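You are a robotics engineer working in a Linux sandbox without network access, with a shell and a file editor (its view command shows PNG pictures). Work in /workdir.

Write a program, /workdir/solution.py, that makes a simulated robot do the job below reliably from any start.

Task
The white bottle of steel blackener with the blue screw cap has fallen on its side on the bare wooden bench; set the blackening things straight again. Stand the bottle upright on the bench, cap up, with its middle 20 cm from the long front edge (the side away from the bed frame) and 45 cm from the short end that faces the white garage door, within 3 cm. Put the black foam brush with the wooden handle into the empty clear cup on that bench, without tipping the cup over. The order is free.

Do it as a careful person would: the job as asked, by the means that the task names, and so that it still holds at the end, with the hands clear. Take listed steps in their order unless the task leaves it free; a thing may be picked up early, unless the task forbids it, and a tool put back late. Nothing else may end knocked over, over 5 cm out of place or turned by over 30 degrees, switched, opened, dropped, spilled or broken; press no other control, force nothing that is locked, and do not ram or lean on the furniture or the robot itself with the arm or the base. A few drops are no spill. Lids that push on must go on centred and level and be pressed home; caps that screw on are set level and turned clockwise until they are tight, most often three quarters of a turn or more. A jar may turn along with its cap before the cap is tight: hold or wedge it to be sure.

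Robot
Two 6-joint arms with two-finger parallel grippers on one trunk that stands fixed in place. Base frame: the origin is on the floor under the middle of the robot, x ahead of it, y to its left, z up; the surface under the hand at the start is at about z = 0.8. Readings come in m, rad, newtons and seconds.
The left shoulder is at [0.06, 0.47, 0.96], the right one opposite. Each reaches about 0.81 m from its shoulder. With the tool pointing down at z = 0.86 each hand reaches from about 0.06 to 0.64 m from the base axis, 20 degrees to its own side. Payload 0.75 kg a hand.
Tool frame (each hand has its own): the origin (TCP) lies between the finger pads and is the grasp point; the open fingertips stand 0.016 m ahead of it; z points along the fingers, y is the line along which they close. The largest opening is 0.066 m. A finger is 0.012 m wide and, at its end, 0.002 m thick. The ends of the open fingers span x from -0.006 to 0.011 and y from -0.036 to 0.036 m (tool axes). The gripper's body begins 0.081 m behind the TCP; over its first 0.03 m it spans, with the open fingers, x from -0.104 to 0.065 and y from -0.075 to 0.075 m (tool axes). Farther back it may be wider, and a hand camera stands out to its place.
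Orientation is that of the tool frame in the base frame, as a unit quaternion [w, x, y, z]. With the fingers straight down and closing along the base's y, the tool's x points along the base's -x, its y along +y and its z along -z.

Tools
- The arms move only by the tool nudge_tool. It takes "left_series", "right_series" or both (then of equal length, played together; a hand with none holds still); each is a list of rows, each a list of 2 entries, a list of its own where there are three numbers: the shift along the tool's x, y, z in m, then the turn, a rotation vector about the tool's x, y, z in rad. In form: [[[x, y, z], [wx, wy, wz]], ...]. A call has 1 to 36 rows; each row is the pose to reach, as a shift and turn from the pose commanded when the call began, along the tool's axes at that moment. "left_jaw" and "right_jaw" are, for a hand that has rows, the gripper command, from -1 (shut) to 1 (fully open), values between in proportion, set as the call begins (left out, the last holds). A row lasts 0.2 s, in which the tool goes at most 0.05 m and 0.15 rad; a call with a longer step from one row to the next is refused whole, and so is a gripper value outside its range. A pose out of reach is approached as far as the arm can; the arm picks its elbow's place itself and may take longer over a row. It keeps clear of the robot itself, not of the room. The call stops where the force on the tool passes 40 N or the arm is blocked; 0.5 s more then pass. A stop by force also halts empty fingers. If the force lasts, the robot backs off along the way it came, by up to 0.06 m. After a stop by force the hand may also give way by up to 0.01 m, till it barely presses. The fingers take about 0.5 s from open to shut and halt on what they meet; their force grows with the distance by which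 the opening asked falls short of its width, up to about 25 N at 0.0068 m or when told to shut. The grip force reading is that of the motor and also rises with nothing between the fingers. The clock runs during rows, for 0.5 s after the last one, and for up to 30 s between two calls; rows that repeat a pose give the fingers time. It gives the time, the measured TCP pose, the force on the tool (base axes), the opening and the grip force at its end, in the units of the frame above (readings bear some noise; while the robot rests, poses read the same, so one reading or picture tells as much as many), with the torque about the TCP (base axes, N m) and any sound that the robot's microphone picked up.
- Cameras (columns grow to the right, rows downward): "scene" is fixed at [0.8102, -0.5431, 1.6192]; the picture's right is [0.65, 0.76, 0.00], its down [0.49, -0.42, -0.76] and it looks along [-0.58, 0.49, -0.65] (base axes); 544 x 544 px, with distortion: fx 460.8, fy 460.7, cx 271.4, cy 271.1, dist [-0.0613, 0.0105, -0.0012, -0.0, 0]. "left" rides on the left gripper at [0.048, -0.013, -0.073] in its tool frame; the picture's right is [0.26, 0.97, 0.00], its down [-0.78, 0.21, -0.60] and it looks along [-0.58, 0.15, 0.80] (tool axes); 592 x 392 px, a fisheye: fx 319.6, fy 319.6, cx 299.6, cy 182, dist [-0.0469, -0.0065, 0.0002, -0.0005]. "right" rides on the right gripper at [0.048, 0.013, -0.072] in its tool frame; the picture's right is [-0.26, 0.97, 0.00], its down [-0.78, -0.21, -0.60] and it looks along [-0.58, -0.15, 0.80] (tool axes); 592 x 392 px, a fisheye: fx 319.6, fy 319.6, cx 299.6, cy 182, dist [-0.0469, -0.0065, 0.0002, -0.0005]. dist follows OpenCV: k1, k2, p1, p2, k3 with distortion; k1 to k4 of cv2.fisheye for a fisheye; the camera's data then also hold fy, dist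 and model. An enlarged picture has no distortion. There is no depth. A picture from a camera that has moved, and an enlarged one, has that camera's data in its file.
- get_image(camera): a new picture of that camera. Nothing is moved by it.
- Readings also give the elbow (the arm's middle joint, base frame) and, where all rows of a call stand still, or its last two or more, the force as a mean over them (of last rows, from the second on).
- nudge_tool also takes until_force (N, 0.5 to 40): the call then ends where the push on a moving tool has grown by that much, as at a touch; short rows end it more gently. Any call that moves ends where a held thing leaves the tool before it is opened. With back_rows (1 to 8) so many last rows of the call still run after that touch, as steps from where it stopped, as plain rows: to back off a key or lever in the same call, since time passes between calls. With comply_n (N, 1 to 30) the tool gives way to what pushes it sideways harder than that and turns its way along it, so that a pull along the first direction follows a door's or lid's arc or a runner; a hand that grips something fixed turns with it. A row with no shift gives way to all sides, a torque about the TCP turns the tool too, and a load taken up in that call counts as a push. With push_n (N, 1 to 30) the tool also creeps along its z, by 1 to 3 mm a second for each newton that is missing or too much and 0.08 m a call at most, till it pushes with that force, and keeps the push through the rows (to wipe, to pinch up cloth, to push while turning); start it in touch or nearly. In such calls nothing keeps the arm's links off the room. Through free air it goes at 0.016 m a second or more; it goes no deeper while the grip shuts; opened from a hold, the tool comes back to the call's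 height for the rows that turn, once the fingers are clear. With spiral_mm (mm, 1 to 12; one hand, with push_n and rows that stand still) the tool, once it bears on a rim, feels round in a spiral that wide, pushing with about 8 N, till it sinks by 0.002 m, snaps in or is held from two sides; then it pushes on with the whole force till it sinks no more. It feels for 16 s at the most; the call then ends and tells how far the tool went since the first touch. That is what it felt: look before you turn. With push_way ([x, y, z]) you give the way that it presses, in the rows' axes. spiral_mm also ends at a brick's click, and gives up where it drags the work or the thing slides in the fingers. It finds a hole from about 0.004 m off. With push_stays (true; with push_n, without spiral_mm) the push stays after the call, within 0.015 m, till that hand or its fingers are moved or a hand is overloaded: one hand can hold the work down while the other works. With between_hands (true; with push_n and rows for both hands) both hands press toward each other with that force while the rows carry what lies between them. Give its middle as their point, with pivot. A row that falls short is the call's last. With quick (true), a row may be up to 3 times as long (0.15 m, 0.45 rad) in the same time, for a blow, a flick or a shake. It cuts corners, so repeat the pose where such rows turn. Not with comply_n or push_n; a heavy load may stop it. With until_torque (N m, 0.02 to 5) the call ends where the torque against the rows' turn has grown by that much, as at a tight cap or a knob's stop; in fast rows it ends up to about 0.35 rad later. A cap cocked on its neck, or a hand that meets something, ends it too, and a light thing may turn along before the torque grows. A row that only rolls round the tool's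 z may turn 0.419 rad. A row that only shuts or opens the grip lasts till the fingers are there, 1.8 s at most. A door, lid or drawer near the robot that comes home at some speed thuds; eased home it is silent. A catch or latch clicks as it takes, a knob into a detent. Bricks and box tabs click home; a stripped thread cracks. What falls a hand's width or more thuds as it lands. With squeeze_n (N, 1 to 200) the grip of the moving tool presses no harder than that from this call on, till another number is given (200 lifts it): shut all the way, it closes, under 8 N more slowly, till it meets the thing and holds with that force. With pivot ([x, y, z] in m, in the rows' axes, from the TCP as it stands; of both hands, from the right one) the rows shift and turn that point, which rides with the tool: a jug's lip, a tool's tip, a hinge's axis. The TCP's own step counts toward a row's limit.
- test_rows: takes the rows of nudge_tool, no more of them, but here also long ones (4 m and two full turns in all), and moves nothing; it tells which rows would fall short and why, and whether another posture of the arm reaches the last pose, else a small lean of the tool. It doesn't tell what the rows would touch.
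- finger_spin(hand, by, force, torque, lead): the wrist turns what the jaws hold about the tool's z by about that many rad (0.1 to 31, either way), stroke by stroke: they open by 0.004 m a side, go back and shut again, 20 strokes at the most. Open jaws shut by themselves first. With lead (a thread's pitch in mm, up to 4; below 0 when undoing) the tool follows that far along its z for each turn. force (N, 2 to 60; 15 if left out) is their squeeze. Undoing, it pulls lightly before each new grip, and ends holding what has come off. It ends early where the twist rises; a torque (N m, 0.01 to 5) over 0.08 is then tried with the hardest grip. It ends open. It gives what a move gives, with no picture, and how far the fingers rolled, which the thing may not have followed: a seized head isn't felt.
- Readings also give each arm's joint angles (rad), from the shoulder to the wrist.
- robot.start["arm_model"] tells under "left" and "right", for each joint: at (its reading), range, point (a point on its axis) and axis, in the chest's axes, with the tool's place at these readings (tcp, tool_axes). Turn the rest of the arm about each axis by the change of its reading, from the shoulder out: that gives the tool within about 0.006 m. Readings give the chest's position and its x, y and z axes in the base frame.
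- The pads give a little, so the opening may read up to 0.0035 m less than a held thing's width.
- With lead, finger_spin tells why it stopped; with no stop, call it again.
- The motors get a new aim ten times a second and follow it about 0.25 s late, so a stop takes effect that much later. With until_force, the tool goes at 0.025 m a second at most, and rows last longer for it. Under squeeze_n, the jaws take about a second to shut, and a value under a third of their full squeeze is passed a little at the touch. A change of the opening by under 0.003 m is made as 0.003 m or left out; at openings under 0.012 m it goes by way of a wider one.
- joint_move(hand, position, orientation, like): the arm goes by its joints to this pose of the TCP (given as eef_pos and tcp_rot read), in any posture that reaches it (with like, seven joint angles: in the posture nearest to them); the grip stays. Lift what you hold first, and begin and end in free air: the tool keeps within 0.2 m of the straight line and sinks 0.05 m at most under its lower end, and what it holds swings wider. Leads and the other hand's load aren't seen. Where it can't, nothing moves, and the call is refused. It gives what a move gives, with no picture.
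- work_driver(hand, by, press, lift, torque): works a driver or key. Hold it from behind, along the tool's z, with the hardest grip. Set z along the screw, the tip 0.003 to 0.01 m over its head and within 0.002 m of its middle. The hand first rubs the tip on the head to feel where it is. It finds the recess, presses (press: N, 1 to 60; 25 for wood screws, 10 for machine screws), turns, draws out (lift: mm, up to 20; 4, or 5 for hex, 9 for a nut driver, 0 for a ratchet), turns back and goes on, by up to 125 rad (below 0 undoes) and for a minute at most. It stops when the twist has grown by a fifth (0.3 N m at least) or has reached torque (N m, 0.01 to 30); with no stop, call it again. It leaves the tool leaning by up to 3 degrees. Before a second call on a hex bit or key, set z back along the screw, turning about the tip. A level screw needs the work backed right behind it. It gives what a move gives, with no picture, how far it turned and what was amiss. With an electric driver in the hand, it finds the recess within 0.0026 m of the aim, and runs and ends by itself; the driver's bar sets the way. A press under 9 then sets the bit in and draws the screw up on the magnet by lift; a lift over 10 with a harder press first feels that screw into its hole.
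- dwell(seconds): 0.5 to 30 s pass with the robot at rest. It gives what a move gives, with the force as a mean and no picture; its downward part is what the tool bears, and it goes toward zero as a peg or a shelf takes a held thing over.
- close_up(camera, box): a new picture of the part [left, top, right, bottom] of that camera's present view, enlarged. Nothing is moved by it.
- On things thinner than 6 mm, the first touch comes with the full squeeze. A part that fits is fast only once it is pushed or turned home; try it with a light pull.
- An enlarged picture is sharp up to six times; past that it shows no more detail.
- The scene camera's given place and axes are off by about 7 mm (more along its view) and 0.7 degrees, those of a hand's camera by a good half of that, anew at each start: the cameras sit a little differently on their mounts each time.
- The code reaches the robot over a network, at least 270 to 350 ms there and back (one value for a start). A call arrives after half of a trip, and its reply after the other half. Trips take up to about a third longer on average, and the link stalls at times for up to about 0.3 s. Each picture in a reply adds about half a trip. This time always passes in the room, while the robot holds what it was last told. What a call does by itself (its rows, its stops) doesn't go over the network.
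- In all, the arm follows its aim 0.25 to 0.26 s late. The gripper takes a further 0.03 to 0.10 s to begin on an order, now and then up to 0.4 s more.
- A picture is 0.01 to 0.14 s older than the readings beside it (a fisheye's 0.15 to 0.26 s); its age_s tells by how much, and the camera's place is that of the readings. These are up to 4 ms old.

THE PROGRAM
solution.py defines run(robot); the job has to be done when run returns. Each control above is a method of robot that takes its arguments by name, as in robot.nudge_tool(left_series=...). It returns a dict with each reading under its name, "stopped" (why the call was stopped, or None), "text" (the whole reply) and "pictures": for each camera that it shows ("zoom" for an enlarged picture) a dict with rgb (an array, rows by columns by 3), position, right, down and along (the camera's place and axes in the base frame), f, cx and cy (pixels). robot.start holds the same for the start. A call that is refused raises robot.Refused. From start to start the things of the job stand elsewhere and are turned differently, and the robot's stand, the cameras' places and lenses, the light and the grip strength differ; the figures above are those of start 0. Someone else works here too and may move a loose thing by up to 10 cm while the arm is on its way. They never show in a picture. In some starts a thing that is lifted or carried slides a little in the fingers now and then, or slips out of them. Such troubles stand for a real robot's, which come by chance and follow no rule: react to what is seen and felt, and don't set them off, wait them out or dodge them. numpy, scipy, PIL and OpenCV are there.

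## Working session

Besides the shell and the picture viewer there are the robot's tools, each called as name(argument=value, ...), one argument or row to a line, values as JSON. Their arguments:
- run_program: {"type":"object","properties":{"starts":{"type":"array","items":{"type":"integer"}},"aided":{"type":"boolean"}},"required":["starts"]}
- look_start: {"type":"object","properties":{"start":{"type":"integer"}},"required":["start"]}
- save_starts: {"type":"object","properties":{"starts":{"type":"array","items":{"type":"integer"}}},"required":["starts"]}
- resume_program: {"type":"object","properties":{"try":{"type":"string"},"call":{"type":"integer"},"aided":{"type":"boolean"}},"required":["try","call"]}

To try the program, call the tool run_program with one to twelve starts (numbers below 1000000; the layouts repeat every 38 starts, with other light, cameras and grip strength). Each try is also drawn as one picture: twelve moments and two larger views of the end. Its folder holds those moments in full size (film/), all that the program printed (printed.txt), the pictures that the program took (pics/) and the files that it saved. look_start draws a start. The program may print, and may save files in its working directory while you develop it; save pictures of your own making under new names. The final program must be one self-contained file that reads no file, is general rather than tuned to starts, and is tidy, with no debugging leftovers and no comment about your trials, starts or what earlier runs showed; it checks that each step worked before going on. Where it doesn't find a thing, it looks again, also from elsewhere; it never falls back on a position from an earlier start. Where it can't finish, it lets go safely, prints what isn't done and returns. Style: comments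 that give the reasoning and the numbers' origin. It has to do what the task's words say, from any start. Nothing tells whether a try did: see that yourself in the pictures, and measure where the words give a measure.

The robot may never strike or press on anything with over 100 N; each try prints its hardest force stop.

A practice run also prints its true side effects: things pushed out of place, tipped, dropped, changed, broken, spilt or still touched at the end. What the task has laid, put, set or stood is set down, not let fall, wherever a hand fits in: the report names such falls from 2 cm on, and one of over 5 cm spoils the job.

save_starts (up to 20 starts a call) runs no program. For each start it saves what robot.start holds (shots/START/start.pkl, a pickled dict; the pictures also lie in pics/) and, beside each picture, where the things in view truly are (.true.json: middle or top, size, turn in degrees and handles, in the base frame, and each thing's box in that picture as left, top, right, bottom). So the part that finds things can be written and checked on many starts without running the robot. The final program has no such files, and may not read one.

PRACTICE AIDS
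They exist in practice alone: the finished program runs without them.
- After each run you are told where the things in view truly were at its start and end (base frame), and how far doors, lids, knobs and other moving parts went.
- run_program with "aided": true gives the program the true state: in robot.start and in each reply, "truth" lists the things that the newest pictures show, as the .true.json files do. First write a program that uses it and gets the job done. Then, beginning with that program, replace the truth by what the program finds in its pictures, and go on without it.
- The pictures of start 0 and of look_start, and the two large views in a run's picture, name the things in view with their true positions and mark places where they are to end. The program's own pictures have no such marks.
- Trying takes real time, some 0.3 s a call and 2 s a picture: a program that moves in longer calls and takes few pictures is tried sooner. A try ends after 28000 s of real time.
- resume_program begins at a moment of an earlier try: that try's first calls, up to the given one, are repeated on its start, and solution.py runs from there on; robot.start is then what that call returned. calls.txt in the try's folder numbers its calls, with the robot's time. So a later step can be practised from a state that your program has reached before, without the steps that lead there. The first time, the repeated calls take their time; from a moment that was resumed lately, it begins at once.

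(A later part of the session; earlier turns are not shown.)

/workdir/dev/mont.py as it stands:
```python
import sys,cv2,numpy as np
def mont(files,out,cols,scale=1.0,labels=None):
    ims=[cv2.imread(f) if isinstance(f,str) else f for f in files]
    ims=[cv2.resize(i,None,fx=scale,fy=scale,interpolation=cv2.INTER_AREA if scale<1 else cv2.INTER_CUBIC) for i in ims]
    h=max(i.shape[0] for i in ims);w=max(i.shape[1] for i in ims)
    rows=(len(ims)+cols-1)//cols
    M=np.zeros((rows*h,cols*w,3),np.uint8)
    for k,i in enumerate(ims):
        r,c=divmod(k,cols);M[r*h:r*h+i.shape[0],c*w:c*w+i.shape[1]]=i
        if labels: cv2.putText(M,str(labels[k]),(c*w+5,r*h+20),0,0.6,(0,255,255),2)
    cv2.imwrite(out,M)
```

```bash
cd /workdir && cat src/c_arm.py src/e_place.py
```

```text
# --------------------------------------------------------------------- arms

OPEN = 0.066                       # widest opening of the fingers, m
# Angles used here: azimuth, lean of the upper arm, elbow, forearm roll, wrist bend, wrist twist.
# The limits lie inside the joints' ranges, and keep the elbow and wrist off their straight
# (singular) postures, where the robot could pick another posture than the planned one.
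LOW = np.array([-1.9, -0.85, 0.35, -2.0, 0.30, -2.92])
HIGH = np.array([1.9, 1.25, 2.60, 2.0, 2.12, 2.92])
# Corner of a fingertip that is nearest the hand's camera, in tool axes (text and pictures).
TIP_CORNER = np.array([0.0084, OPEN / 2, 0.0155])
# Balls round a finger (how far outside its pad, z, radius) and round the hand (x, y, z, radius).
FINGER_BALLS = [(0.002, 0.010, 0.007), (0.007, -0.010, 0.011), (0.013, -0.036, 0.017), (0.020, -0.066, 0.023)]
HAND_BALLS = [(0, -0.05, -0.105, 0.03), (0, 0, -0.105, 0.03), (0, 0.05, -0.105, 0.03), (0, 0, -0.15, 0.042),
              (-0.082, 0, -0.105, 0.032), (-0.045, 0, -0.125, 0.028)]
# A joint comes to rest this far (rad) short of its aim; a little under what the readings show.
FRICTION = np.array([0.002, 0.012, 0.006, 0.002, 0.004, 0.002])
FAST, STEADY, SLOW = 0.04, 0.02, 0.01                 # m per row of 0.2 s


class Setback(Exception):
    """A step did not work out."""


def between(a, b, step=0.04):
    """Straight way from angles a to angles b, without a."""
    n = int(np.abs(b - a).max() / step) + 1
    return a + (b - a) * (np.arange(1, n + 1) / n)[:, None]


class Arm:
    """One arm. Its `q` and `tool` are the real ones: the readings corrected by the calibration."""

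    def __init__(self, robot, side):
        self.robot, self.side, self.sign = robot, side, 1 if side == "left" else -1
        model, chest = robot.start["arm_model"][side], np.array(robot.start["chest position"])
        shoulder, elbow, wrist = (chest + model["point"][k] for k in (1, 3, 5))
        self.shoulder = shoulder
        self.links = np.linalg.norm(np.diff([shoulder, elbow, wrist, chest + model["tcp"]], axis=0), axis=1)
        self.offsets = np.zeros(6)                    # real minus read angles
        self.to_tool = Pose((0, 0, 0))                # real tool in the frame at the chain's end
        self.fixes = []                               # (read angles, camera's pose by the grain, its spread)
        self.fingers = None                           # pixels of its camera that the open fingers cover
        self.hold = None                              # the tool's pose in the frame of the thing it grips
        self.sag = np.zeros(6)                        # read minus commanded angles, friction apart
        self.sides = np.zeros(6)                      # the way each joint last went
        self.note(robot.start)
        self.command = self.read
        self.to_camera = self.stated_mount = self.read.inverse() @ View(robot.start["pictures"][side]).given

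    def note(self, reply):
        w, x, y, z = reply[self.side + "_tcp_rot"]
        self.read = Pose(reply[self.side + "_eef_pos"], Rotation.from_quat([x, y, z, w]).as_matrix())
        self.gap, self.force = reply[self.side + "_finger_gap"], reply[self.side + "_contact_force"]

    def chain(self, q):
        """Poses of the chain's end, and places of the elbow and wrist, for any stack of angles."""
        base = about(2, q[..., 0])
        fore = base @ about(1, q[..., 1] + q[..., 2])
        R = fore @ about(2, q[..., 3]) @ about(1, q[..., 4]) @ about(2, q[..., 5])
        elbow = self.shoulder + self.links[0] * (base @ about(1, q[..., 1]))[..., 2]
        wrist = elbow + self.links[1] * fore[..., 2]
        return Pose(wrist + self.links[2] * R[..., 2], R), elbow, wrist

    def solve(self, end):
        """Angles for poses of the chain's end; the elbow's is 0 where they are out of reach."""
        upper, fore, last = self.links
        w = end.p - last * end.R[..., 2] - self.shoulder
        out = np.hypot(w[..., 0], w[..., 1])
        elbow = np.arccos(np.clip((out ** 2 + w[..., 2] ** 2 - upper ** 2 - fore ** 2) / (2 * upper * fore), -1, 1))
        azimuth = np.arctan2(w[..., 1], w[..., 0])
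        lean = np.arctan2(out, w[..., 2]) - np.arctan2(fore * np.sin(elbow), upper + fore * np.cos(elbow))
        M = np.swapaxes(about(2, azimuth) @ about(1, lean + elbow), -1, -2) @ end.R
        return np.stack([azimuth, lean, elbow, np.arctan2(M[..., 1, 2], M[..., 0, 2]),
                         np.arccos(np.clip(M[..., 2, 2], -1, 1)), np.arctan2(M[..., 2, 1], -M[..., 2, 0])], -1)

    def angles(self, tools):
        return self.solve(tools @ self.to_tool.inverse())

    def tool_at(self, q):
        return self.chain(q)[0] @ self.to_tool

    def camera_at(self, q):
        return self.chain(q)[0] @ self.to_camera

    @property
    def q(self):
        return self.solve(self.read) + self.offsets

    @property
    def tool(self):
        return self.tool_at(self.q)

    @property
    def load(self):
        """Pose of the gripped thing."""
        return self.tool @ self.hold.inverse()

    def balls(self, q, gap):
        """Centres (..., n, 3) and radii of balls that cover the hand and the forearm; fingertips first."""
        end, elbow, wrist = self.chain(q)
        fingers = [(0.003, side * (gap / 2 + y), z, r) for y, z, r in FINGER_BALLS for side in (-1, 1)]
        hand = np.array(fingers + HAND_BALLS + [(0.054, -self.sign * 0.013, -0.081, 0.018)])
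        fore = wrist[..., None, :] + (elbow - wrist)[..., None, :] * np.linspace(0, 1, 6)[:, None]
        return np.concatenate([(end @ self.to_tool)(hand[:, :3]), fore], -2), np.r_[hand[:, 3], [0.042] * 6]

    def hidden_in(self, view):
        """Pixels of the hand's camera that the fingers cover at their present opening."""
        own = view.placed(self.to_camera)
        rays = own.lens_rays(view.pixels()) @ own.pose.R.T
        # The fingers' faces toward the camera lie about in one plane, and slide along it.
        points = own.pose.p + rays * (TIP_CORNER[0] - own.pose.p[0]) / np.minimum(rays[..., :1], -1e-3)
        points[..., 1] += np.sign(points[..., 1]) * (OPEN - self.gap) / 2
        return self.fingers | (sample(self.fingers.astype(np.float32), own.project(points)) > 0.5)

    def rows_to(self, way, pace):
        """Commanded poses along a way of real angles, at `pace` m and about three times as many rad a row.

        Each joint is aimed past its goal by its friction, on the side that it is going.
        """
        aims, last = [self.solve(self.command)], self.q
        for q in way:
            goes = np.abs(q - last) > 0.002           # less is the readings' noise
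            self.sides, last = np.where(goes, np.sign(q - last), self.sides), np.where(goes, q, last)
            aims.append(q - self.offsets - self.sag + FRICTION * self.sides)
        aims = np.array(aims)
        ends = self.chain(aims)[0]
        turns = np.arccos(np.clip((np.einsum("nij,nij->n", ends.R[1:], ends.R[:-1]) - 1) / 2, -1, 1))
        steps = np.max([np.linalg.norm(np.diff(ends.p, axis=0), axis=1) / pace, turns / min(0.13, 3 * pace + 0.03),
                        np.abs(np.diff(aims, axis=0)).max(1) / 0.16], axis=0)
        clock = np.r_[0, np.cumsum(steps + 1e-6)]
        n = int(np.ceil(clock[-1] * 1.05))
        times = np.arange(1, n + 1) / n * clock[-1]
        return self.chain(np.stack([np.interp(times, clock, a) for a in aims.T], -1))[0]

    def follow(self, way, pace, touching=False, **options):
        play({self: self.rows_to(way, pace)}, touching, **options)

    def settle(self, q, within, tries=3):
        """Creep on till the readings put the tool at these angles."""
        for _ in range(tries):
            miss = self.tool.minus(self.tool_at(q))
            if np.linalg.norm(miss[:3]) < within and np.linalg.norm(miss[3:]) < 8 * within:
                return
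            self.follow([q], SLOW)

    def jaw(self, gap):
        return {self.side + "_jaw": float(2 * gap / OPEN - 1)}

    def grip(self, gap):
        """Open or shut the fingers on the spot."""
        play({self: self.command.shifted(np.zeros((3, 3)))}, True, **self.jaw(gap))


def play(moves, touching=False, **options):
    """Run {arm: stack of commanded poses} together; a stop by the robot raises Setback."""
    length = max(len(poses.p) for poses in moves.values()) + 1          # the extra row lets the arm catch up
    for first in range(0, length, 36):
        call, ends = dict(options), {}
        for arm, poses in moves.items():
            part = poses[np.minimum(np.arange(first, min(first + 36, length)), len(poses.p) - 1)]
            steps = arm.command.inverse() @ part
            call[arm.side + "_series"] = np.stack([steps.p, turn_vector(steps.R)], 1).tolist()
            ends[arm] = part[-1]
        reply = arm.robot.nudge_tool(**call)
        for arm, end in ends.items():
            arm.note(reply)
            arm.command = arm.read if reply["stopped"] else end         # a stop resets the robot's aim
        if reply["stopped"]:
            raise Setback("the robot stopped: %s" % reply["stopped"])
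    for arm in () if touching else moves:             # a touch would pass for sag
        arm.sag = np.clip(arm.solve(arm.read) - arm.solve(arm.command) + FRICTION * arm.sides, -0.05, 0.05)


def picture(robot, camera, box=None):
    if box is None:
        return View(robot.get_image(camera=camera)["pictures"][camera])
    return View(robot.close_up(camera=camera, box=[int(b) for b in box])["pictures"]["zoom"])


def calibrate(arms, free_map):
    """Fit each arm's joint offsets and camera mount to its registered pictures.

    With free_map the map may also slide, turn and scale on the bench; the returned function
    carries a pose of the old map into the new one.
    """
    middle = np.array([0.4, 0.0, BENCH_Z])
    # Wrist joints bear most of the 2 to 6 degrees; the mount is off by about 4 mm and 0.4 degrees.
    doubt = np.r_[[0.015] * 3, [0.05] * 3, [0.004] * 3, [0.007] * 3]
    map_doubt = np.array([0.02, 0.02, 0.02, 0.01]) * (1 if free_map else 0)

    def carried(x):
        dx, dy, yaw, scale = x[:4] * map_doubt
        Q = turn(UP * yaw)
        return lambda pose: Pose(middle + (dx, dy, 0) + (1 + scale) * (pose.p - middle) @ Q.T, Q @ pose.R)

    def residuals(x):
        out, carry = [x], carried(x)
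        for arm, own in zip(arms, x[4:].reshape(-1, 12) * doubt):
            reads, poses, spreads = zip(*arm.fixes)
            seen = carry(Pose([pose.p for pose in poses], [pose.R for pose in poses]))
            miss = (arm.chain(np.array(reads) + own[:6])[0] @ arm.stated_mount.nudged(own[6:])).minus(seen)
            # The model follows the registered poses to about 1 mm and 0.15 degrees.
            usual = np.outer(np.hypot(spreads, 0.001), [1, 1, 1, 2.5, 2.5, 2.5])
            out.append(softened(miss / usual / 2.5) * 2.5)
        return np.concatenate(out)

    x = least_squares(residuals, np.zeros(4 + 12 * len(arms)), max_nfev=30).x
    carry = carried(x)
    for arm, own in zip(arms, x[4:].reshape(-1, 12) * doubt):
        arm.offsets, arm.to_camera = own[:6], arm.stated_mount.nudged(own[6:])
        arm.fixes = [(read, carry(pose), spread) for read, pose, spread in arm.fixes]
    return carry


def find_fingers(arm, views):
    """Note which pixels the open fingers hide, and place the real tool by their tips' corners."""
    # The fingers are dark in every picture, while each spot behind them is bright in some.
    light = np.max([blur(v.rgb.astype(np.float32).mean(2), 0.7) for v in views], axis=0)
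    own = views[0].placed(arm.to_camera)
    corners, found = np.array([TIP_CORNER * (1, side, 1) for side in (-1, 1)]), []
    arm.fingers = grow(light < 0.4 * np.percentile(light, 70), 4)
    for corner in corners:
        u, v = np.round(own.project(corner)).astype(int) - 35
        crop = cv2.resize(light[v:v + 71, u:u + 71], None, fx=4, fy=4, interpolation=cv2.INTER_CUBIC)
        parts = ndimage.label(crop <= np.percentile(crop, [3, 50]) @ (0.6, 0.4))[0]
        rows, columns = np.nonzero(parts == np.bincount(parts[parts > 0]).argmax())
        k = np.argmax(-np.sign(corner[1]) * 0.5 * columns - 0.85 * rows)     # farthest up and inward
        found.append((u + (columns[k] - 1.5) / 4, v + (rows[k] - 1.5) / 4))
    fit = least_squares(lambda d: np.r_[(own.project(corners + d) - found).ravel(), d / 0.004], np.zeros(3))
    if np.abs(fit.fun[:4]).max() < 3 and np.linalg.norm(fit.x) < 0.009:
        arm.to_tool = Pose(fit.x)


# --------------------------------------------- the workplace: looking and moving

# The left hand's first looks (the right one mirrors them): place, way of the fingers, and azimuth
# of the tool's x in degrees. They stay 0.35 m over the bench, show the work from all sides and
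# turn every joint, which the calibration needs.
SURVEY = [((0.30, 0.47, 1.16), (0, 0, -1), 180), ((0.26, 0.22, 1.17), (0.3, 0, -1), 175),
          ((0.37, 0.17, 1.16), (0.15, -0.3, -1), 100), ((0.52, 0.37, 1.15), (0.35, -0.3, -1), 60),
          ((0.40, 0.30, 1.15), (0.25, 0.35, -1), -125)]
AREAS = np.array([(0.47, y, 0.82) for y in (-0.25, 0.05, 0.35)])       # 0.24 m round these is in reach
ROOM = 0.035                                          # m to keep from things: thrice the arm's lag


def effort(change):
    """Size of a change of angles, each joint weighed by how much it sweeps the hand about."""
    return np.linalg.norm(change * (1, 1, 0.8, 0.5, 0.5, 0.25), axis=-1)


def joint_room(q):
    """How far (rad) angles are from their nearest limit; negative beyond it."""
    return np.minimum(q - LOW, HIGH - q).min(-1)


def attempt(place, step, *arguments):
    """Run a step and tell whether it came through."""
    try:
        step(place, *arguments)
    except (Setback, place.robot.Refused, ValueError) as trouble:      # the last is a fit that broke down
        print("Setback:", trouble)
        if isinstance(trouble, ValueError): import traceback; print(traceback.format_exc())  #DBG
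        return False
    return True


class Workplace:
    """The arms and cameras in one calibrated frame, and what is known of the bench."""

    def __init__(self, robot):
        self.robot = robot
        self.arms = [Arm(robot, side) for side in ("left", "right")]
        self.scene = View(robot.start["pictures"]["scene"])
        self.things = dict.fromkeys(THINGS)           # latest pose of each; None while held or lost
        self.sightings = dict.fromkeys(THINGS, [])    # the pictures that each pose rests on
        self.shots, self.tried = [], []               # the survey's pictures, and the plans carried out
        self.reference = self.field = self.edges = self.goal = None
        self.rng = np.random.default_rng(0)

    def other(self, arm):
        return self.arms[arm is self.arms[0]]

    @staticmethod
    def posture(arm, look, lift=0.0):
        place, way, azimuth = look
        mirror = np.array([1, arm.sign, 1])
        return arm.angles(Pose(mirror * place + lift * UP, frame(mirror * way, mirror * heading(np.radians(azimuth)))))
< truncated lines 290-300 >
....pose(zoom.lens_rays(zoom.pixels())))
            zoom.hidden = sample(view.hidden.astype(np.float32), pixels) > 0.5
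        return zoom

    def survey(self, lift):
        """Look all round, calibrate cameras and arms on the wood's grain, and map the bench."""
        scene, shots, placed = [self.scene], self.shots, {}
        for look in SURVEY:
            play({arm: arm.rows_to(between(arm.q, self.posture(arm, look, lift)), FAST) for arm in self.arms},
                 left_jaw=1, right_jaw=1)
            if look is SURVEY[0]:                     # the arms are out of the scene camera's way
                scene += [view for view in (self.close_up("scene", self.scene, area, 0.24) for area in AREAS) if view]
            shots += [(arm, arm.solve(arm.read), picture(self.robot, arm.side)) for arm in self.arms]
        grains = [Grain.of(view) for view in scene]
        for k in 2 * list(range(len(shots))):         # each placed picture widens the map for the rest
            view = None if k in placed else register(shots[k][2], Grain.merged(grains))
            if view:
                placed[k] = view
                grains.append(Grain.of(view))
        print("   placed", sorted(placed))  #DBG
        if any(sum(shots[k][0] is arm for k in placed) < 3 for arm in self.arms):
            raise Setback("the hands' cameras could not be placed on the bench")
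        scene, *hands = adjust([scene] + [[view] for view in placed.values()])
        hands = [(*shots[k][:2], view) for k, (view,) in zip(placed, hands)]
        for arm in self.arms:
            arm.fixes = [(read, view.pose, view.spread) for owner, read, view in hands if owner is arm]
        carry = calibrate(self.arms, free_map=True)
        for arm in self.arms:
            find_fingers(arm, [view for owner, _, view in shots if owner is arm])
        for arm, _, view in hands:
            view.hidden = arm.fingers
        views = [view.placed(carry(view.pose)) for view in scene + [view for _, _, view in hands]]
        self.scene = views[0]
        self.reference = Grain.merged([Grain.of(view) for view in views])
        measured = find_goal(views)
        if measured is None:
            raise Setback("the bench's edges were not made out")
        self.goal, self.edges = measured
        for name in THINGS:
            self.locate(name, views[1:])
        self.map_obstacles(views)
        for name in THINGS:                           # till it is found, a thing passes for an obstacle
            if not self.things[name] and attempt(self, Workplace.seek, name):
                self.map_obstacles(views)

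    def map_obstacles(self, views):
        known = [pose(body) for name, pose in self.things.items() if pose for body in THINGS[name].bodies]
        self.field = distance_field(carve(views, self.edges, known))

    def look(self, target, radius, arms):
        """New pictures of the ball round `target` from the scene camera and from these empty hands."""
        views = [self.close_up("scene", self.scene, target, radius)]
        for arm in arms:
            view = picture(self.robot, arm.side).placed(arm.camera_at(arm.q))
            view.hidden = arm.hidden_in(view)
            fix = register(view, self.reference)
            print("   fix", arm.side, fix and ((fix.pose.minus(view.pose) * 1e3).round(1), fix.good, round(fix.spread * 1e3, 1)))  #DBG
            # A spread under 0.9 mm takes about a hundred patches, which don't agree by chance.
            # A weaker match counts only if it is near the calibrated arm's word.
            if fix and (fix.spread < 0.0009 or all(abs(fix.pose.minus(view.pose)) < 0.6 * HAND_DOUBT + 3 * fix.spread)):
                arm.fixes.append((arm.solve(arm.read), fix.pose, fix.spread))
                calibrate([arm], free_map=False)
                view = fix if fix.spread < 0.0015 else view.placed(arm.camera_at(arm.q))
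            views.append(view)
            if np.linalg.norm(target - view.pose.p) > 1.6 * radius:
                views.append(self.close_up(arm.side, view, target, radius))
        return [view for view in views if view]

    def locate(self, name, views, enough=None):
        """Update a thing's pose from these pictures; tells whether it was seen."""
        kind, last, earlier = THINGS[name], self.things[name], self.sightings[name]
        fits = [fit_shape(kind.shape, guess, views, kind.doubt(guess), kind.middle) for guess in kind.guesses(views)]
        if last:
            # A faint match only looks like the thing if it was already there while the thing lay
            # elsewhere, or if it is farther off than anyone moves it (10 cm by the task text).
            fits = [fit for fit in fits if fit.sure > CLEARLY
                    or Fit.at(kind.shape, fit.pose, earlier).sure < 0.6 * fit.sure
                    and np.linalg.norm(fit.pose(kind.middle * UP) - self.middle(name)) < 0.115]
            fits.append(fit_shape(kind.shape, last, views, kind.doubt(last), kind.middle))
        fit = Fit.best(fits)
        print("  ", name, "sure %.2f" % fit.sure, fit.pose and (fit.pose.p.round(4), fit.pose.R[:, 2].round(2)))  #DBG
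        if fit.sure < (enough or kind.enough):
            return False
        if last and np.abs((fit.pose(kind.bodies[0]) - last(kind.bodies[0])).mean(0)).max() < 0.008:
            views = earlier[-6:] + views              # it has not been moved, so those still count
            fit = fit_shape(kind.shape, fit.pose, views, kind.doubt(fit.pose) / 2, kind.middle)
        self.things[name], self.sightings[name] = fit.pose, views
        return True

    def middle(self, name):
        return self.things[name](THINGS[name].middle * UP)

    def locate_in_cup(self, views):
        """Update the brush's pose if it shows in the cup; tells whether it does."""
        doubt = np.array([0.003, 0.003, 0.001, 0.03, 0.03, 0.3])
        fit = Fit.best(fit_shape(BRUSH_IN_CUP, guess, views, doubt, HANDLE_LENGTH)
                       for guess in guess_brush_in(self.things["cup"], views))
        # Foam and handle have to show in one picture; alone, a dark finger would pass for the foam.
        sure = np.sqrt(fit.marks.clip(0).prod(0).max())
        print("   in the cup sure %.2f" % sure)  #DBG
        if sure > 0.28:                               # an empty cup scores 0.1 at most
            self.things["brush"] = fit.pose
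        return sure > 0.28

    def seek(self, name):
        """Look for a thing from fresh sides: where it should be, then all over the bench.

        A faint match is believed only in the second round.
        """
        likely = [self.middle(thing) for thing in [name] + ["cup"] * (name == "brush") if self.things[thing]]
        for enough in (CLEARLY, THINGS[name].enough):
            for target in likely + list(AREAS):
                movers = [arm for arm in self.arms if arm.gap > OPEN - 0.004]
                for arm in movers:
                    near = self.posture(arm, SURVEY[self.rng.integers(1, len(SURVEY) - 1)])
                    self.watch(arm, target, near, 0.3)
                views = self.look(target, 0.2, movers)
                cup_seen = name == "brush" and self.locate("cup", views)
                if self.locate(name, views, enough) or cup_seen and self.locate_in_cup(views):
                    return
            self.things[name] = None
        raise Setback("the %s was not found" % name)

    def free_space(self, points, ignore=(), hollow=False):
        """Distance from points to whatever stands on the bench."""
        cells = np.moveaxis((points - GRID_ORIGIN) / VOXEL, -1, 0)
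        room = ndimage.map_coordinates(self.field, cells, order=1, mode="nearest")
        sizes = {"bottle": (0, BOTTLE_LENGTH, BOTTLE_RADIUS), "cup": (0, CUP_HEIGHT, CUP_RIM, hollow),
                 "brush": (0, BRUSH_LENGTH, 0.015)}
        for name, pose in self.things.items():
            if pose and name not in ignore:
                room = np.minimum(room, to_cylinder(points, pose, *sizes[name]))
        return room

    def clearance(self, arm, q, gap, ignore=(), hollow=False, low=False):
        """Least distance from the arm at each of a stack of angles to things and to the bench.

        With `low` the fingers may come down to the bench.
        """
        centres, radii = arm.balls(q, gap)
        room = self.free_space(centres, ignore, hollow) - radii
        height = centres[..., 2] - BENCH_Z - radii
        return np.minimum(room.min(-1), height[..., 2 * len(FINGER_BALLS) * low:].min(-1))

    def apart(self, arm, q, other_q):
        """Least distance from the arm at each of a stack of angles to the other one along a way."""
        centres, radii = arm.balls(q, OPEN)
        others = self.other(arm).balls(other_q, OPEN)[0].reshape(-1, 3)
        return (cKDTree(others).query(centres)[0] - radii).min(-1) - 0.035

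    def hazard(self, arm, ways, gap, **how):
        """Cost of each of a stack of ways, from how near it comes to things and to the joints' limits."""
        limits = joint_room(ways).min(-1)
        steps = np.diff(ways, axis=-2)
        able = (limits > 0) & (np.abs(steps).max((-1, -2)) < 0.5)      # a larger step is a joint's wrap
        free = np.zeros(able.shape)
        free[able] = self.clearance(arm, ways[able], gap, **how).min(-1)
        cost = 3 * ramp(free, ROOM, 0) ** 2 + 1.5 * ramp(limits, 0.3, 0) ** 2
        return np.where(free > 0, cost + 0.15 * effort(steps).sum(-1), np.inf)

    def landing(self, points):
        """Cost of a slip from each of these places: least from low over the open middle of the bench."""
        x, y, z = np.moveaxis(self.edges.inverse()(points), -1, 0)
        to_edge = np.min([x, BENCH_DEPTH - x, -y, BENCH_LENGTH + y], axis=0)
        to_things = self.free_space(points - (z[..., None] - VOXEL) * UP)
        # A stick may bounce and topple about half as far as it falls.
        return 20 * ramp(to_edge, 0.04 + 0.5 * z, -0.03) ** 2 + 4 * ramp(to_things, 0.03 + 0.3 * z, 0) + 10 * z

    def route(self, arm, goal, load=None):
        """A way through free air to these angles, or None; `load` is balls (x, y, z, radius) in the tool's frame."""
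        ends = np.array([arm.q, goal])

        def judge(ways):
            """Free room along each way, and the cost of its steps apart from that."""
            free = np.minimum(self.clearance(arm, ways, arm.gap), self.apart(arm, ways, self.other(arm).q) - 0.02)
            steps = effort(np.diff(ways, axis=-2))
            if load is None:
                return free, steps, 1
            balls = arm.tool_at(ways)(load[:, :3])
            free = np.minimum(free, (np.minimum(self.free_space(balls), balls[..., 2] - BENCH_Z) - load[:, 3]).min(-1))
            middle = balls.mean(-2)
            return free, steps + 3 * np.linalg.norm(np.diff(middle, axis=-2), axis=-1), 1 + self.landing(middle)

        least, slack = min(judge(ends)[0].min() - 0.004, 0.015), min(joint_room(ends).min(), 0)
        share = np.linspace(0, 1, 41)
        straight_way = ends[0] + np.outer(share, ends[1] - ends[0])
        # The straight way is bowed by three sine waves, drawn ever closer round the best ones so far.
        waves = np.sin(np.outer(share, (1, 2, 3)) * np.pi) / (1, 3, 6)
        best, mean, spread = (np.inf, None, False), np.zeros((3, 6)), np.zeros((3, 6))
        for round_ in range(17):
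            bows = mean + spread * self.rng.normal(size=(200 if round_ else 1, 3, 6))
            ways = straight_way + waves @ bows
            free, steps, rate = judge(ways)
            beyond = (slack - joint_room(ways)).clip(0).max(1)
            cost = (steps * (rate * (1 + 40 * ramp(free, ROOM, -ROOM) ** 2))[:, 1:]).sum(1)
            cost += 1000 * ((least - free.min(1)).clip(0) + beyond)
            order = np.argsort(cost)[:20]
            k = order[0]
            if cost[k] < best[0]:
                best = (cost[k], ways[k], free[k].min() >= least and beyond[k] < 0.02)
            if best[2] and load is None and (round_ >= 6 or not round_ and free[k, 2:-2].min() > ROOM):
                break
            mean = bows[order].mean(0)
            spread = 0.7 * bows[order].std(0) + 0.3 * spread if round_ else spread + 0.35
        return best[1][1:] if best[2] else None

    def travel(self, arm, goal, load=None, pace=FAST):
        way = self.route(arm, goal, load)
        if way is None:
            raise Setback("no free way for the %s arm" % arm.side)
        arm.follow(way, pace)

    def watch(self, arm, target, near, distance, other_way=None):
        """Bring a hand's camera to a free view of `target`, in a posture like `near`.

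        It keeps off `other_way`, the angles that the other arm is about to go through.
        """
        azimuth, slope, reach, roll = combinations(
            all_round(20), np.radians([30, 45, 60, 75]), distance * np.array([0.8, 1, 1.3, 1.7]), all_round(30))
        sight = rod(target, azimuth, slope) @ Pose(-reach[:, None] * UP, about(2, roll))
        # The target is to show above the fingertips, 16 degrees from the tool's z.
        q = arm.angles(sight @ Pose((0, 0, 0), about(1, 0.28)) @ Pose(-arm.to_camera.p))
        able = joint_room(q) > 0.05
        q, slope, reach, eyes = q[able], slope[able], reach[able], sight.p[able]
        other_q = np.vstack([self.other(arm).q] + ([] if other_way is None else [other_way]))
        free = np.minimum(self.clearance(arm, q, OPEN), self.apart(arm, q, other_q) - 0.04)
        line = target + unit(eyes - target)[:, None] * np.linspace(0.05, 1, 20)[:, None] * reach[:, None, None]
        blocked = self.free_space(line, THINGS).min(1)
        if other_way is not None:
            balls = cKDTree(self.other(arm).balls(other_way[-1], 0)[0][4:])
            blocked = np.minimum(blocked, balls.query(line)[0].min(1) - 0.03)
        camera = arm.camera_at(q)
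        axis = camera.R[..., 2]
        ahead = self.edges.inverse()(camera.p + axis * (BENCH_Z - camera.p[:, 2:]) / np.minimum(axis[:, 2:], -0.1))
        cost = (0.6 * effort(q - near) + np.abs(np.log(reach / distance))
                + 0.8 * ramp(slope, 1.1, 0.3) + 2 * ramp(blocked, 0.03, 0) + 1000 * (ROOM + 0.01 - free).clip(0)
                # The grain has to fill much of the picture.
                + 1.5 * ramp(np.linalg.norm(ahead - self.edges.inverse()(target), axis=1), 0.12, 0.5)
                + ramp(ahead[:, 0], 0.08, -0.05)
                # A side that the scene camera doesn't see tells more.
                + 0.6 * ramp(unit(eyes - target) @ unit(self.scene.pose.p - target), 0.6, 1))
        for k in np.argsort(cost)[:12:4]:             # if no view can be reached, the present one has to do
            way = self.route(arm, q[k]) if cost[k] < 10 else None
            if way is not None:
                return arm.follow(way, FAST)

    def park(self, arm):
        self.travel(arm, self.posture(arm, SURVEY[0]))
```

```bash
cd /workdir && cat src/a_geom.py; cat dev/build.sh dev/final.sh; cat dev/rp.py dev/ld.py
```

```text
"""Stand the blackener bottle on its place on the bench, and put the foam brush into the cup.

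1. Both hands look round. The wood's grain ties all pictures to one frame and calibrates the arms.
2. The bench's edges give the bottle's place. The bottle, brush and cup are found by fitting their
   outlines; whatever else stands on the bench goes into a map that the arms keep clear of.
3. Each thing is taken by its upper end, turned upright, trued up by sight and set down.
4. Each is then looked for afresh, and handled again until it is seen where it belongs.
   That also covers a thing that slips from the fingers or that someone moves.

Lengths are in m and angles in rad unless said otherwise.
"""
import copy
import itertools
from collections import namedtuple

import cv2
import numpy as np
from scipy import ndimage
from scipy.optimize import least_squares
from scipy.spatial import cKDTree
from scipy.spatial.transform import Rotation

BENCH_Z = 0.8                      # height of the bench top (task text)
BENCH_LENGTH, BENCH_DEPTH = 1.32, 0.80           # measured in the pictures
UP = np.array([0.0, 0.0, 1.0])


# ----------------------------------------------------------------- geometry

def unit(v):
    v = np.asarray(v, float)
    return v / (np.linalg.norm(v, axis=-1, keepdims=True) + 1e-12)


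def turn(vector):
    """Rotation matrix of a rotation vector."""
    return Rotation.from_rotvec(vector).as_matrix()


def turn_vector(R):
    return Rotation.from_matrix(np.array(R)).as_rotvec()


def heading(angle):
    """Level unit vector at this angle from the base's x axis."""
    return np.stack([np.cos(angle), np.sin(angle), np.zeros(np.shape(angle))], -1)


def frame(z, x):
    """Axes with the given z, and with x as near to the given one as that allows."""
    z = unit(z)
    x = unit(np.asarray(x, float) - z * np.dot(x, z))
    return np.array([x, np.cross(z, x), z]).T


def angle_between(a, b):
    return float(np.arccos(np.clip(np.dot(unit(a), unit(b)), -1, 1)))


def about(axis, angles):
    """Stack of rotations about y (axis 1) or z (axis 2)."""
    i, j = (2, 0) if axis == 1 else (0, 1)
    R = np.zeros(np.shape(angles) + (3, 3))
    R[..., axis, axis] = 1
    R[..., i, i] = R[..., j, j] = np.cos(angles)
    R[..., j, i] = np.sin(angles)
    R[..., i, j] = -R[..., j, i]
    return R


def all_round(step):
    """Angles round the circle, `step` degrees apart."""
    return np.radians(np.arange(0, 360, step))


def combinations(*choices):
    """Every combination of the choices, as one flat array for each."""
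    return [grid.ravel() for grid in np.meshgrid(*choices)]


def ramp(x, zero, one):
    return np.clip((x - zero) / (one - zero), 0, 1)


class Pose:
    """A place p and axes R, or a stack of them.

    a @ b chains two poses, and pose(points) maps a point or a list of points out of its frame.
    """

    def __init__(self, p, R=np.eye(3)):
        p, R = np.asarray(p, float), np.asarray(R, float)
        stack = np.broadcast_shapes(p.shape[:-1], R.shape[:-2])
        self.p, self.R = np.broadcast_to(p, stack + (3,)), np.broadcast_to(R, stack + (3, 3))

    def __getitem__(self, index):
        index = index if isinstance(index, tuple) else (index,)
        return Pose(self.p[index + np.s_[:,]], self.R[index + np.s_[:, :]])

    def __matmul__(self, other):
        return Pose(self.p + (self.R @ other.p[..., None])[..., 0], self.R @ other.R)

    def __call__(self, points):
        turned = np.asarray(points, float) @ np.swapaxes(self.R, -1, -2)
        return turned + (self.p if np.ndim(points) == 1 else self.p[..., None, :])

    def inverse(self):
        return Pose((0, 0, 0), np.swapaxes(self.R, -1, -2)) @ Pose(-self.p)

    def shifted(self, shift):
        return Pose(self.p + shift, self.R)

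    def nudged(self, six):
        """Shifted by six[:3] and turned on the spot by six[3:], both in the outer frame."""
        return Pose(self.p + six[..., :3], turn(six[..., 3:]) @ self.R)

    def minus(self, other):
        """The six numbers that nudge `other` onto this pose."""
        return np.concatenate([self.p - other.p, turn_vector(self.R @ np.swapaxes(other.R, -1, -2))], -1)


class View:
    """A picture with its lens and its camera's pose; `given` stays as the robot stated it."""

    def __init__(self, picture):
        self.rgb = np.ascontiguousarray(picture["rgb"][..., :3])
        self.maps = {}                 # colour maps, made when first needed
        self.hidden = None             # pixels that the robot's own fingers cover
        self.spread = None             # m; how well the wood's grain has fixed the camera's place
        u, _, vt = np.linalg.svd(np.array([picture["right"], picture["down"], picture["along"]], float).T)
        self.pose = self.given = Pose(picture["position"], u @ vt)
        self.f = np.array([picture["f"], picture.get("fy", picture["f"])], float)
        self.c = np.array([picture["cx"], picture["cy"]], float)
        self.fisheye = picture.get("model") == "fisheye"
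        self.k = np.zeros(5)
        dist = picture.get("dist")
        if dist is not None:
            self.k[:len(dist)] = dist

    def placed(self, pose):
        view = copy.copy(self)
        view.pose = pose
        return view

    def project(self, points):
        """Pixels of points; those out of the lens's sight land far outside the picture."""
        x, y, z = np.moveaxis((np.asarray(points, float) - self.pose.p) @ self.pose.R, -1, 0)
        k = self.k
        if self.fisheye:
            r = np.hypot(x, y) + 1e-12
            t = np.arctan2(r, z)
            t2 = np.minimum(t, 1.35) ** 2          # the polynomial folds back beyond the picture's corners
            s = t * (1 + t2 * (k[0] + t2 * (k[1] + t2 * (k[2] + t2 * k[3])))) / r
            a, b = s * x, s * y
        else:
            z = np.maximum(z, 1e-3)
            a, b = x / z, y / z
            r2 = np.minimum(a * a + b * b, 2.0)
            s = 1 + r2 * (k[0] + r2 * (k[1] + r2 * k[4]))
            a, b = (a * s + 2 * k[2] * a * b + k[3] * (r2 + 2 * a * a),
                    b * s + k[2] * (r2 + 2 * b * b) + 2 * k[3] * a * b)
        return np.clip(np.stack([a, b], -1) * self.f + self.c, -1e4, 1e4)

    def lens_rays(self, pixels):
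        """Unit rays of pixels in the camera's own axes."""
        a, b = np.moveaxis((np.asarray(pixels, float) - self.c) / self.f, -1, 0)
        k = self.k
        if self.fisheye:
            r = t = np.hypot(a, b) + 1e-12
            for _ in range(10):
                t2 = np.minimum(t, 1.35) ** 2
                t = r / (1 + t2 * (k[0] + t2 * (k[1] + t2 * (k[2] + t2 * k[3]))))
            return np.stack([np.sin(t) * a / r, np.sin(t) * b / r, np.cos(t)], -1)
        x, y = a, b
        for _ in range(8):
            r2 = x * x + y * y
            s = 1 + r2 * (k[0] + r2 * (k[1] + r2 * k[4]))
            x, y = ((a - 2 * k[2] * x * y - k[3] * (r2 + 2 * x * x)) / s,
                    (b - k[2] * (r2 + 2 * y * y) - 2 * k[3] * x * y) / s)
        return unit(np.stack([x, y, np.ones_like(x)], -1))

    def contains(self, pixels, margin=0):
        h, w = self.rgb.shape[:2]
        u, v = np.moveaxis(np.asarray(pixels), -1, 0)
        return (u >= margin) & (u <= w - 1 - margin) & (v >= margin) & (v <= h - 1 - margin)

    def pixels(self):
        return np.stack(np.meshgrid(*map(np.arange, self.rgb.shape[1::-1])), -1)

    def open_pixels(self):
        return np.ones(self.rgb.shape[:2], bool) if self.hidden is None else ~self.hidden

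    def shows(self, pixels):
        """Whether pixels lie in the picture and beside the fingers."""
        inside = self.contains(pixels, 1)
        if self.hidden is None:
            return inside
        u, v = np.moveaxis(np.round(pixels).astype(int), -1, 0) * inside
        return inside & ~self.hidden[v, u]


def hit_level(pose, lens_rays, z=BENCH_Z):
    """Where a camera's rays meet the level plane at height z."""
    d = lens_rays @ pose.R.T
    return pose.p + d * ((z - pose.p[2]) / np.minimum(d[..., 2], -1e-3))[..., None]


def sample(image, pixels, border=cv2.BORDER_CONSTANT):
    """Bilinear values of an image at any array of pixels."""
    pixels = np.asarray(pixels, np.float32)
    flat = pixels.reshape(-1, 2)
    rows = -(-len(flat) // 1024)
    padded = np.resize(flat, (rows * 1024, 2)).reshape(rows, 1024, 2)      # remap wants a 2-D layout
    out = cv2.remap(image, padded, None, cv2.INTER_LINEAR, borderMode=border)
    return out.reshape((-1,) + image.shape[2:])[:len(flat)].reshape(pixels.shape[:-1] + image.shape[2:])


def blur(image, sigma):
    return cv2.GaussianBlur(image, (0, 0), sigma)


def disc(radius):
    return cv2.getStructuringElement(cv2.MORPH_ELLIPSE, (2 * radius + 1, 2 * radius + 1))


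def shrink(mask, radius):
    return cv2.erode(mask.astype(np.uint8), disc(radius)) > 0


def grow(mask, radius):
    return cv2.dilate(mask.astype(np.uint8), disc(radius)) > 0
cd /workdir; { cat src/?_*.py | sed -E '/#DBG/s/print\(/dbg_print(/'; echo 'np.set_printoptions(precision=3,suppress=True,linewidth=200)'; cat dev/rec.py; } > solution.py; python -m pyflakes solution.py 2>/dev/null || python -c "compile(open('solution.py').read(),'s','exec')"
cd /workdir; cat src/?_*.py | grep -v '#DBG' > solution.py; python -c "compile(open('solution.py').read(),'s','exec')"
exec(open('/workdir/dev/ld.py').read())
import os
def stream(d,name):
    if os.path.exists(d+'/'+name+'.pkl'):yield from pickle.load(open(d+'/'+name+'.pkl','rb'));return
    f=open(d+'/'+name+'.stream','rb')
    while True:
        try:yield pickle.load(f)
        except (EOFError,pickle.UnpicklingError):return
class Replay:
    class Refused(Exception):pass
    def __init__(s,d):
        s.L=list(stream(d,'log'));s.start=s.L[0][2];s.i=0
    def __getattr__(s,name):
        def f(**k):
            s.i+=1;n,kk,r=s.L[s.i];assert n==name,(s.i,n,name);return r
        return f
def surveyed(d):
    import os
    r=Replay(d);P=Workplace(r);P.survey(0.0);return P,r
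def show_field(P,fn='/workdir/dev/o.png',extra=()):
    H=(P.field<0).sum(2);im=cv2.applyColorMap(np.uint8(np.clip(H*9,0,255)),cv2.COLORMAP_JET);im[H==0]=(255,255,255)
    im=cv2.resize(im,None,fx=8,fy=8,interpolation=cv2.INTER_NEAREST)
    px=lambda p:tuple(np.round(((p-GRID_ORIGIN)[1::-1]/VOXEL+0.5)*8).astype(int))
    for n,pose in P.things.items():
        if pose:
            for b in THINGS[n].bodies:cv2.polylines(im,[cv2.convexHull(np.array([px(p) for p in pose(b)]))],True,(0,0,0),1)
    cv2.circle(im,px(P.goal),28,(0,160,0),1)
    cv2.imwrite(fn,im[200:800,150:1350][::-1,::-1])
def looks(d):
    out=[]
    for n,th,vs in stream(d,'views'):
        V=[]
        for x in vs:v=mkview(x);v.hidden=x['hidden'];V.append(v)
        out.append((n,{k:p and Pose(*p) for k,p in th.items()},V))
    return out
def showviews(V,cols=4,sc=0.7,labels=None,fn='/workdir/dev/o.png'):
    fs=[]
    for k,v in enumerate(V):cv2.imwrite('/tmp/v%d.png'%k,bgr(v) if isinstance(v,View) else v);fs.append('/tmp/v%d.png'%k)
    mont(fs,fn,cols,sc,labels or [str(k) for k in range(len(V))])
def survey_views(d):
    import os
    fn=d+'/sv.pkl'
    if not os.path.exists(fn):
        got=[];loc=Workplace.locate
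        class Done(Exception):pass
        def grab(self,name,views):got.append([self.scene]+views);raise Done
        Workplace.locate=grab
        try:surveyed(d)
        except Done:pass
        Workplace.locate=loc
        pickle.dump([dict(rgb=v.rgb,f=v.f,c=v.c,k=v.k,fisheye=v.fisheye,pose=(v.pose.p,v.pose.R),given=(v.given.p,v.given.R),hidden=v.hidden) for v in got[0]],open(fn,'wb'))
    V=[]
    for x in pickle.load(open(fn,'rb')):v=mkview(x);v.hidden=x['hidden'];V.append(v)
    return V
exec(open('/workdir/dev/lib.py').read())
def mkview(d):
    v=View.__new__(View);v.__dict__.update(d);v.pose=Pose(*d['pose']);v.given=Pose(*d['given']);v.maps={};v.hidden=None;return v
def loadcal(d):
    c=pickle.load(open(d+'/cal.pkl','rb'))
    return [mkview(x) for x in c['scene']],{s:[mkview(x) for x in c['hand'][s]] for s in c['hand']},c['truth']
DIRS=['runs/010_start%d'%i for i in range(12)]+['runs/008_start23']
class R: pass
def loadarms(d):
    c=pickle.load(open(d+'/cal.pkl','rb'));r=R();r.start=pickle.load(open(d+'/log.pkl','rb'))[0][2]
    out={}
    for s,x in c['arms'].items():
        a=Arm(r,s);a.offsets=x['offsets'];a.to_camera=Pose(*x['cam']);a.fixes=list(zip(x['q'],[mkview(v) for v in c['hand'][s]]));out[s]=a
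    return out

def loadviews(d):
    sc,h,tr=loadcal(d);A=loadarms(d);views=list(sc[1:])
    for a in A.values():
        vs=[v for q,v in a.fixes];find_fingers(a,vs)
        for v in vs:v.hidden=a.fingers
        views+=vs
    return views,A,tr,sc
def draw(v,shape,pose,im=None,col=(0,0,255),k=1):
    im=bgr(v) if im is None else im
    eye=pose.inverse()(v.pose.p)
    for c,b,w in shape:
        P=edge_probes(b,eye,0)[0] if w is None else b
        for u in v.project(pose(P)):cv2.circle(im,tuple(np.round(u*k).astype(int)),1,col,-1)
    return im
```

```bash
cd /workdir && ls runs/027_start7001 runs/027_start7001/pics | head -200 | tr '\n' ' '; echo; cat runs/027_start7001/printed.txt; sed -n 1,200p runs/027_start7001/calls.txt | cut -c1-160; cat dev/lib.py dev/rec.py
```

```text
runs/027_start7001: calls.txt film film.png pics printed.txt solution.py  runs/027_start7001/pics: 000_left.json 000_left.png 000_right.json 000_right.png 000_scene.json 000_scene.png 002_zoom.json 002_zoom.png 003_zoom.json 003_zoom.png 004_zoom.json 004_zoom.png 005_left.json 005_left.png 006_right.json 006_right.png 009_left.json 009_left.png 010_right.json 010_right.png 013_left.json 013_left.png 014_right.json 014_right.png 016_left.json 016_left.png 017_right.json 017_right.png 020_left.json 020_left.png 021_right.json 021_right.png 025_zoom.json 025_zoom.png 026_left.json 026_left.png 027_right.json 027_right.png 029_zoom.json 029_zoom.png 033_zoom.json 033_zoom.png 034_left.json 034_left.png 037_zoom.json 037_zoom.png 038_left.json 038_left.png 042_zoom.json 042_zoom.png 043_left.json 043_left.png 045_zoom.json 045_zoom.png 046_left.json 046_left.png 049_zoom.json 049_zoom.png 050_left.json 050_left.png 052_zoom.json 052_zoom.png 053_left.json 053_left.png 064_zoom.json 064_zoom.png 065_left.json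 065_left.png 066_right.json 066_right.png 073_zoom.json 073_zoom.png 074_left.json 074_left.png 077_zoom.json 077_zoom.png 078_left.json 078_left.png 081_zoom.json 081_zoom.png 082_left.json 082_left.png 085_zoom.json 085_zoom.png 086_left.json 086_left.png 088_zoom.json 088_zoom.png 089_left.json 089_left.png 091_zoom.json 091_zoom.png 092_left.json 092_left.png 097_zoom.json 097_zoom.png 098_right.json 098_right.png 099_zoom.json 099_zoom.png 103_zoom.json 103_zoom.png 104_right.json 104_right.png 105_zoom.json 105_zoom.png 114_zoom.json 114_zoom.png 115_left.json 115_left.png 116_right.json 116_right.png 117_zoom.json 117_zoom.png 122_zoom.json 122_zoom.png 123_left.json 123_left.png 124_right.json 124_right.png 128_zoom.json 128_zoom.png 129_right.json 129_right.png 131_zoom.json 131_zoom.png 132_right.json 132_right.png 136_zoom.json 136_zoom.png 137_right.json 137_right.png 139_zoom.json 139_zoom.png 140_right.json 140_right.png 142_zoom.json 142_zoom.png 143_right.json 143_right.png 145_zoom.json 145_zoom.png 146_right.json 146_right.png 152_zoom.json 152_zoom.png 153_left.json 153_left.png 154_zoom.json 154_zoom.png 165_zoom.json 165_zoom.png 166_left.json 166_left.png 167_zoom.json 167_zoom.png 168_right.json 168_right.png 171_zoom.json 171_zoom.png 172_left.json 172_left.png 173_right.json 173_right.png 177_zoom.json 177_zoom.png 178_left.json 178_left.png 179_right.json 179_right.png 183_zoom.json 183_zoom.png 184_left.json 184_left.png 185_right.json 185_right.png 190_zoom.json 190_zoom.png 191_left.json 191_left.png 192_right.json 192_right.png 193_zoom.json 193_zoom.png 198_zoom.json 198_zoom.png 199_left.json 199_left.png 200_zoom.json 200_zoom.png 201_right.json 
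Setback: the robot stopped: stopped in row 15 (left hand): the held thing left the tool; the commanded pose is now the measured one
Setback: the brush was not found
Setback: the brush was not found
Not done: put the brush into the cup.
1 2.9 s nudge_tool
2 3.3 s close_up
3 3.8 s close_up
4 4.3 s close_up
5 4.9 s get_image
6 5.4 s get_image
7 8.2 s nudge_tool
8 8.6 s get_image
9 9.1 s get_image
10 12.7 s nudge_tool
11 13.0 s get_image
12 13.6 s get_image
13 16.6 s nudge_tool
14 17.0 s get_image
15 17.6 s get_image
16 23.8 s nudge_tool
17 24.2 s get_image
18 24.7 s get_image
19 63.0 s nudge_tool
20 65.9 s nudge_tool
21 66.2 s close_up
22 66.8 s get_image
23 68.0 s get_image
24 69.4 s close_up
25 72.7 s nudge_tool
26 74.3 s nudge_tool
27 74.7 s close_up
28 75.2 s get_image
29 81.4 s nudge_tool
30 81.8 s close_up
31 82.3 s get_image
32 85.5 s nudge_tool
33 87.0 s nudge_tool
34 87.3 s close_up
35 87.9 s get_image
36 90.9 s nudge_tool
37 91.3 s close_up
38 91.8 s get_image
39 94.8 s nudge_tool
40 95.2 s close_up
41 95.8 s get_image
42 98.5 s nudge_tool
43 98.9 s close_up
44 99.4 s get_image
45 102.6 s nudge_tool
46 106.8 s nudge_tool
47 108.5 s nudge_tool
48 110.6 s nudge_tool
49 112.5 s nudge_tool
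50 119.2 s nudge_tool
51 121.7 s nudge_tool
52 122.0 s close_up
53 122.5 s get_image
54 124.0 s get_image
55 133.8 s nudge_tool
56 136.3 s nudge_tool
57 144.3 s nudge_tool
58 146.2 s nudge_tool
59 146.6 s close_up
60 147.3 s get_image
61 152.9 s nudge_tool
62 153.2 s close_up
63 153.8 s get_image
64 157.1 s nudge_tool
65 158.5 s nudge_tool
66 158.9 s close_up
67 159.4 s get_image
68 162.8 s nudge_tool
69 163.1 s close_up
70 163.7 s get_image
71 167.0 s nudge_tool
72 167.3 s close_up
73 167.9 s get_image
74 170.8 s nudge_tool
75 171.2 s close_up
76 171.7 s get_image
77 174.9 s nudge_tool
78 181.3 s nudge_tool
79 181.7 s close_up
80 182.2 s get_image
81 183.6 s close_up
82 186.0 s nudge_tool
83 187.2 s nudge_tool
84 188.5 s nudge_tool
85 188.9 s close_up
86 189.4 s get_image
87 190.8 s close_up
88 194.0 s nudge_tool
89 195.9 s nudge_tool
90 197.9 s nudge_tool
91 201.0 s nudge_tool
92 209.1 s nudge_tool
93 210.8 s nudge_tool
94 211.1 s close_up
95 211.7 s get_image
96 213.4 s get_image
97 215.0 s close_up
98 225.2 s nudge_tool
99 226.2 s nudge_tool
100 230.1 s nudge_tool
101 230.5 s close_up
102 231.0 s get_image
103 232.4 s get_image
104 238.6 s nudge_tool
105 240.7 s nudge_tool
106 241.1 s close_up
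107 241.6 s get_image
108 245.8 s nudge_tool
109 246.1 s close_up
110 246.7 s get_image
111 249.6 s nudge_tool
112 251.2 s nudge_tool
113 251.6 s close_up
114 252.1 s get_image
115 255.2 s nudge_tool
116 255.6 s close_up
117 256.2 s get_image
118 259.2 s nudge_tool
119 259.6 s close_up
120 260.1 s get_image
121 263.0 s nudge_tool
122 263.4 s close_up
123 263.9 s get_image
124 266.9 s nudge_tool
125 268.9 s nudge_tool
126 275.7 s nudge_tool
127 277.1 s nudge_tool
128 277.5 s close_up
129 278.0 s get_image
130 279.7 s close_up
131 282.4 s nudge_tool
132 285.6 s nudge_tool
133 287.5 s nudge_tool
134 289.5 s nudge_tool
135 291.4 s nudge_tool
136 293.7 s nudge_tool
137 302.2 s nudge_tool
138 304.8 s nudge_tool
139 305.2 s close_up
140 305.7 s get_image
141 307.2 s close_up
142 307.8 s get_image
143 312.9 s nudge_tool
144 315.8 s nudge_tool
145 316.1 s close_up
146 316.7 s get_image
147 318.1 s get_image
148 322.9 s nudge_tool
149 328.2 s nudge_tool
150 328.6 s close_up
151 329.1 s get_image
152 330.3 s get_image
153 337.0 s nudge_tool
154 341.5 s nudge_tool
155 341.9 s close_up
156 342.4 s get_image
157 343.6 s get_image
158 354.3 s nudge_tool
159 355.4 s nudge_tool
160 359.8 s nudge_tool
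161 360.1 s close_up
162 360.6 s get_image
163 362.0 s get_image
164 363.3 s close_up
165 370.8 s nudge_tool
166 379.3 s nudge_tool
167 381.0 s nudge_tool
168 381.3 s close_up
169 381.9 s get_image
170 383.5 s close_up
171 384.1 s get_image
172 389.0 s nudge_tool
173 396.3 s nudge_tool
174 396.7 s close_up
175 397.2 s get_image
176 398.7 s get_image
177 409.1 s nudge_tool
178 411.8 s nudge_tool
179 418.9 s nudge_tool
180 419.2 s close_up
181 419.8 s get_image
182 420.9 s get_image
183 425.9 s nudge_tool
184 434.2 s nudge_tool
185 434.5 s close_up
186 435.1 s get_image
187 436.4 s get_image
188 446.4 s nudge_tool
189 447.4 s nudge_tool
190 455.9 s nudge_tool
191 457.5 s nudge_tool
192 457.9 s close_up
193 458.4 s get_image
194 459.7 s get_image
195 469.3 s nudge_tool
196 478.0 s nudge_tool
197 479.7 s nudge_tool
198 480.0 s close_up
199 480.6 s get_image
200 482.0 s get_image
import glob,sys
sys.path.insert(0,'/workdir/dev')
for f in sorted(glob.glob('/workdir/src/*.py')): exec(compile(open(f).read(),f,'exec'))
from mont import mont
import pickle,json,time
np.set_printoptions(precision=3,suppress=True,linewidth=160)
def pic(r): return list(r['pictures'].values())[0]
def bgr(v): return v.rgb[...,::-1].copy()

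# ---- development only
import pickle as _pk, resource as _rs
_R=None;_F=open('dbg.txt','w');_print=print;_L=open('log.stream','wb');_V=open('views.stream','wb')
def dbg_print(*a):
    _print('[%d]'%(_R.n if _R else 0),*a,file=_F,flush=True)
def print(*a):
    dbg_print('>>',*a);_print(*a)
class _Rec:
    def __init__(s,robot):
        s.r=robot;s.start=robot.start;s.Refused=robot.Refused;s.n=0;s.last={};s.truth=None;_pk.dump(('start',{},robot.start),_L)
    def __getattr__(s,name):
        def f(**k):
            try: r=getattr(s.r,name)(**k)
            except s.Refused as e:
                print('REFUSED',name,e);raise
            s.n+=1
            _pk.dump((name,k,dict(r,pictures={}) if name=='nudge_tool' else r),_L);_L.flush()
            if r.get('stopped'):dbg_print('STOP',r['stopped'])
            for t in r.get('truth') or []:
                v=(t.get('centre'),t.get('yaw'),t.get('tilt'))
                o=s.last.get(t['name'])
                if t['name'] in('blackener bottle','foam brush','mixing cup') and (o is None or np.abs(np.array(v[0])-o[0]).max()>0.0015):
                    dbg_print('      TRUE',t['name'],*v);s.last[t['name']]=v
            return r
        return f
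_run=run
def run(robot):
    global _R
    _R=_Rec(robot)
    try:_run(_R)
    finally:dbg_print('maxrss MB',_rs.getrusage(0).ru_maxrss//1024,'cpu',_rs.getrusage(0).ru_utime)
_look=Workplace.look
def _look2(self,target,radius,arms):
    vs=_look(self,target,radius,arms)
    th={n:(p and (p.p,p.R)) for n,p in self.things.items()}
    for a in self.arms:
        th[a.side]=(a.tool.p,a.tool.R)
        if a.hold:th['load']=(a.load.p,a.load.R)
    _pk.dump((_R.n,th,[dict(rgb=v.rgb,f=v.f,c=v.c,k=v.k,fisheye=v.fisheye,pose=(v.pose.p,v.pose.R),given=(v.given.p,v.given.R),hidden=v.hidden) for v in vs]),_V);_V.flush()
    return vs
Workplace.look=_look2
```

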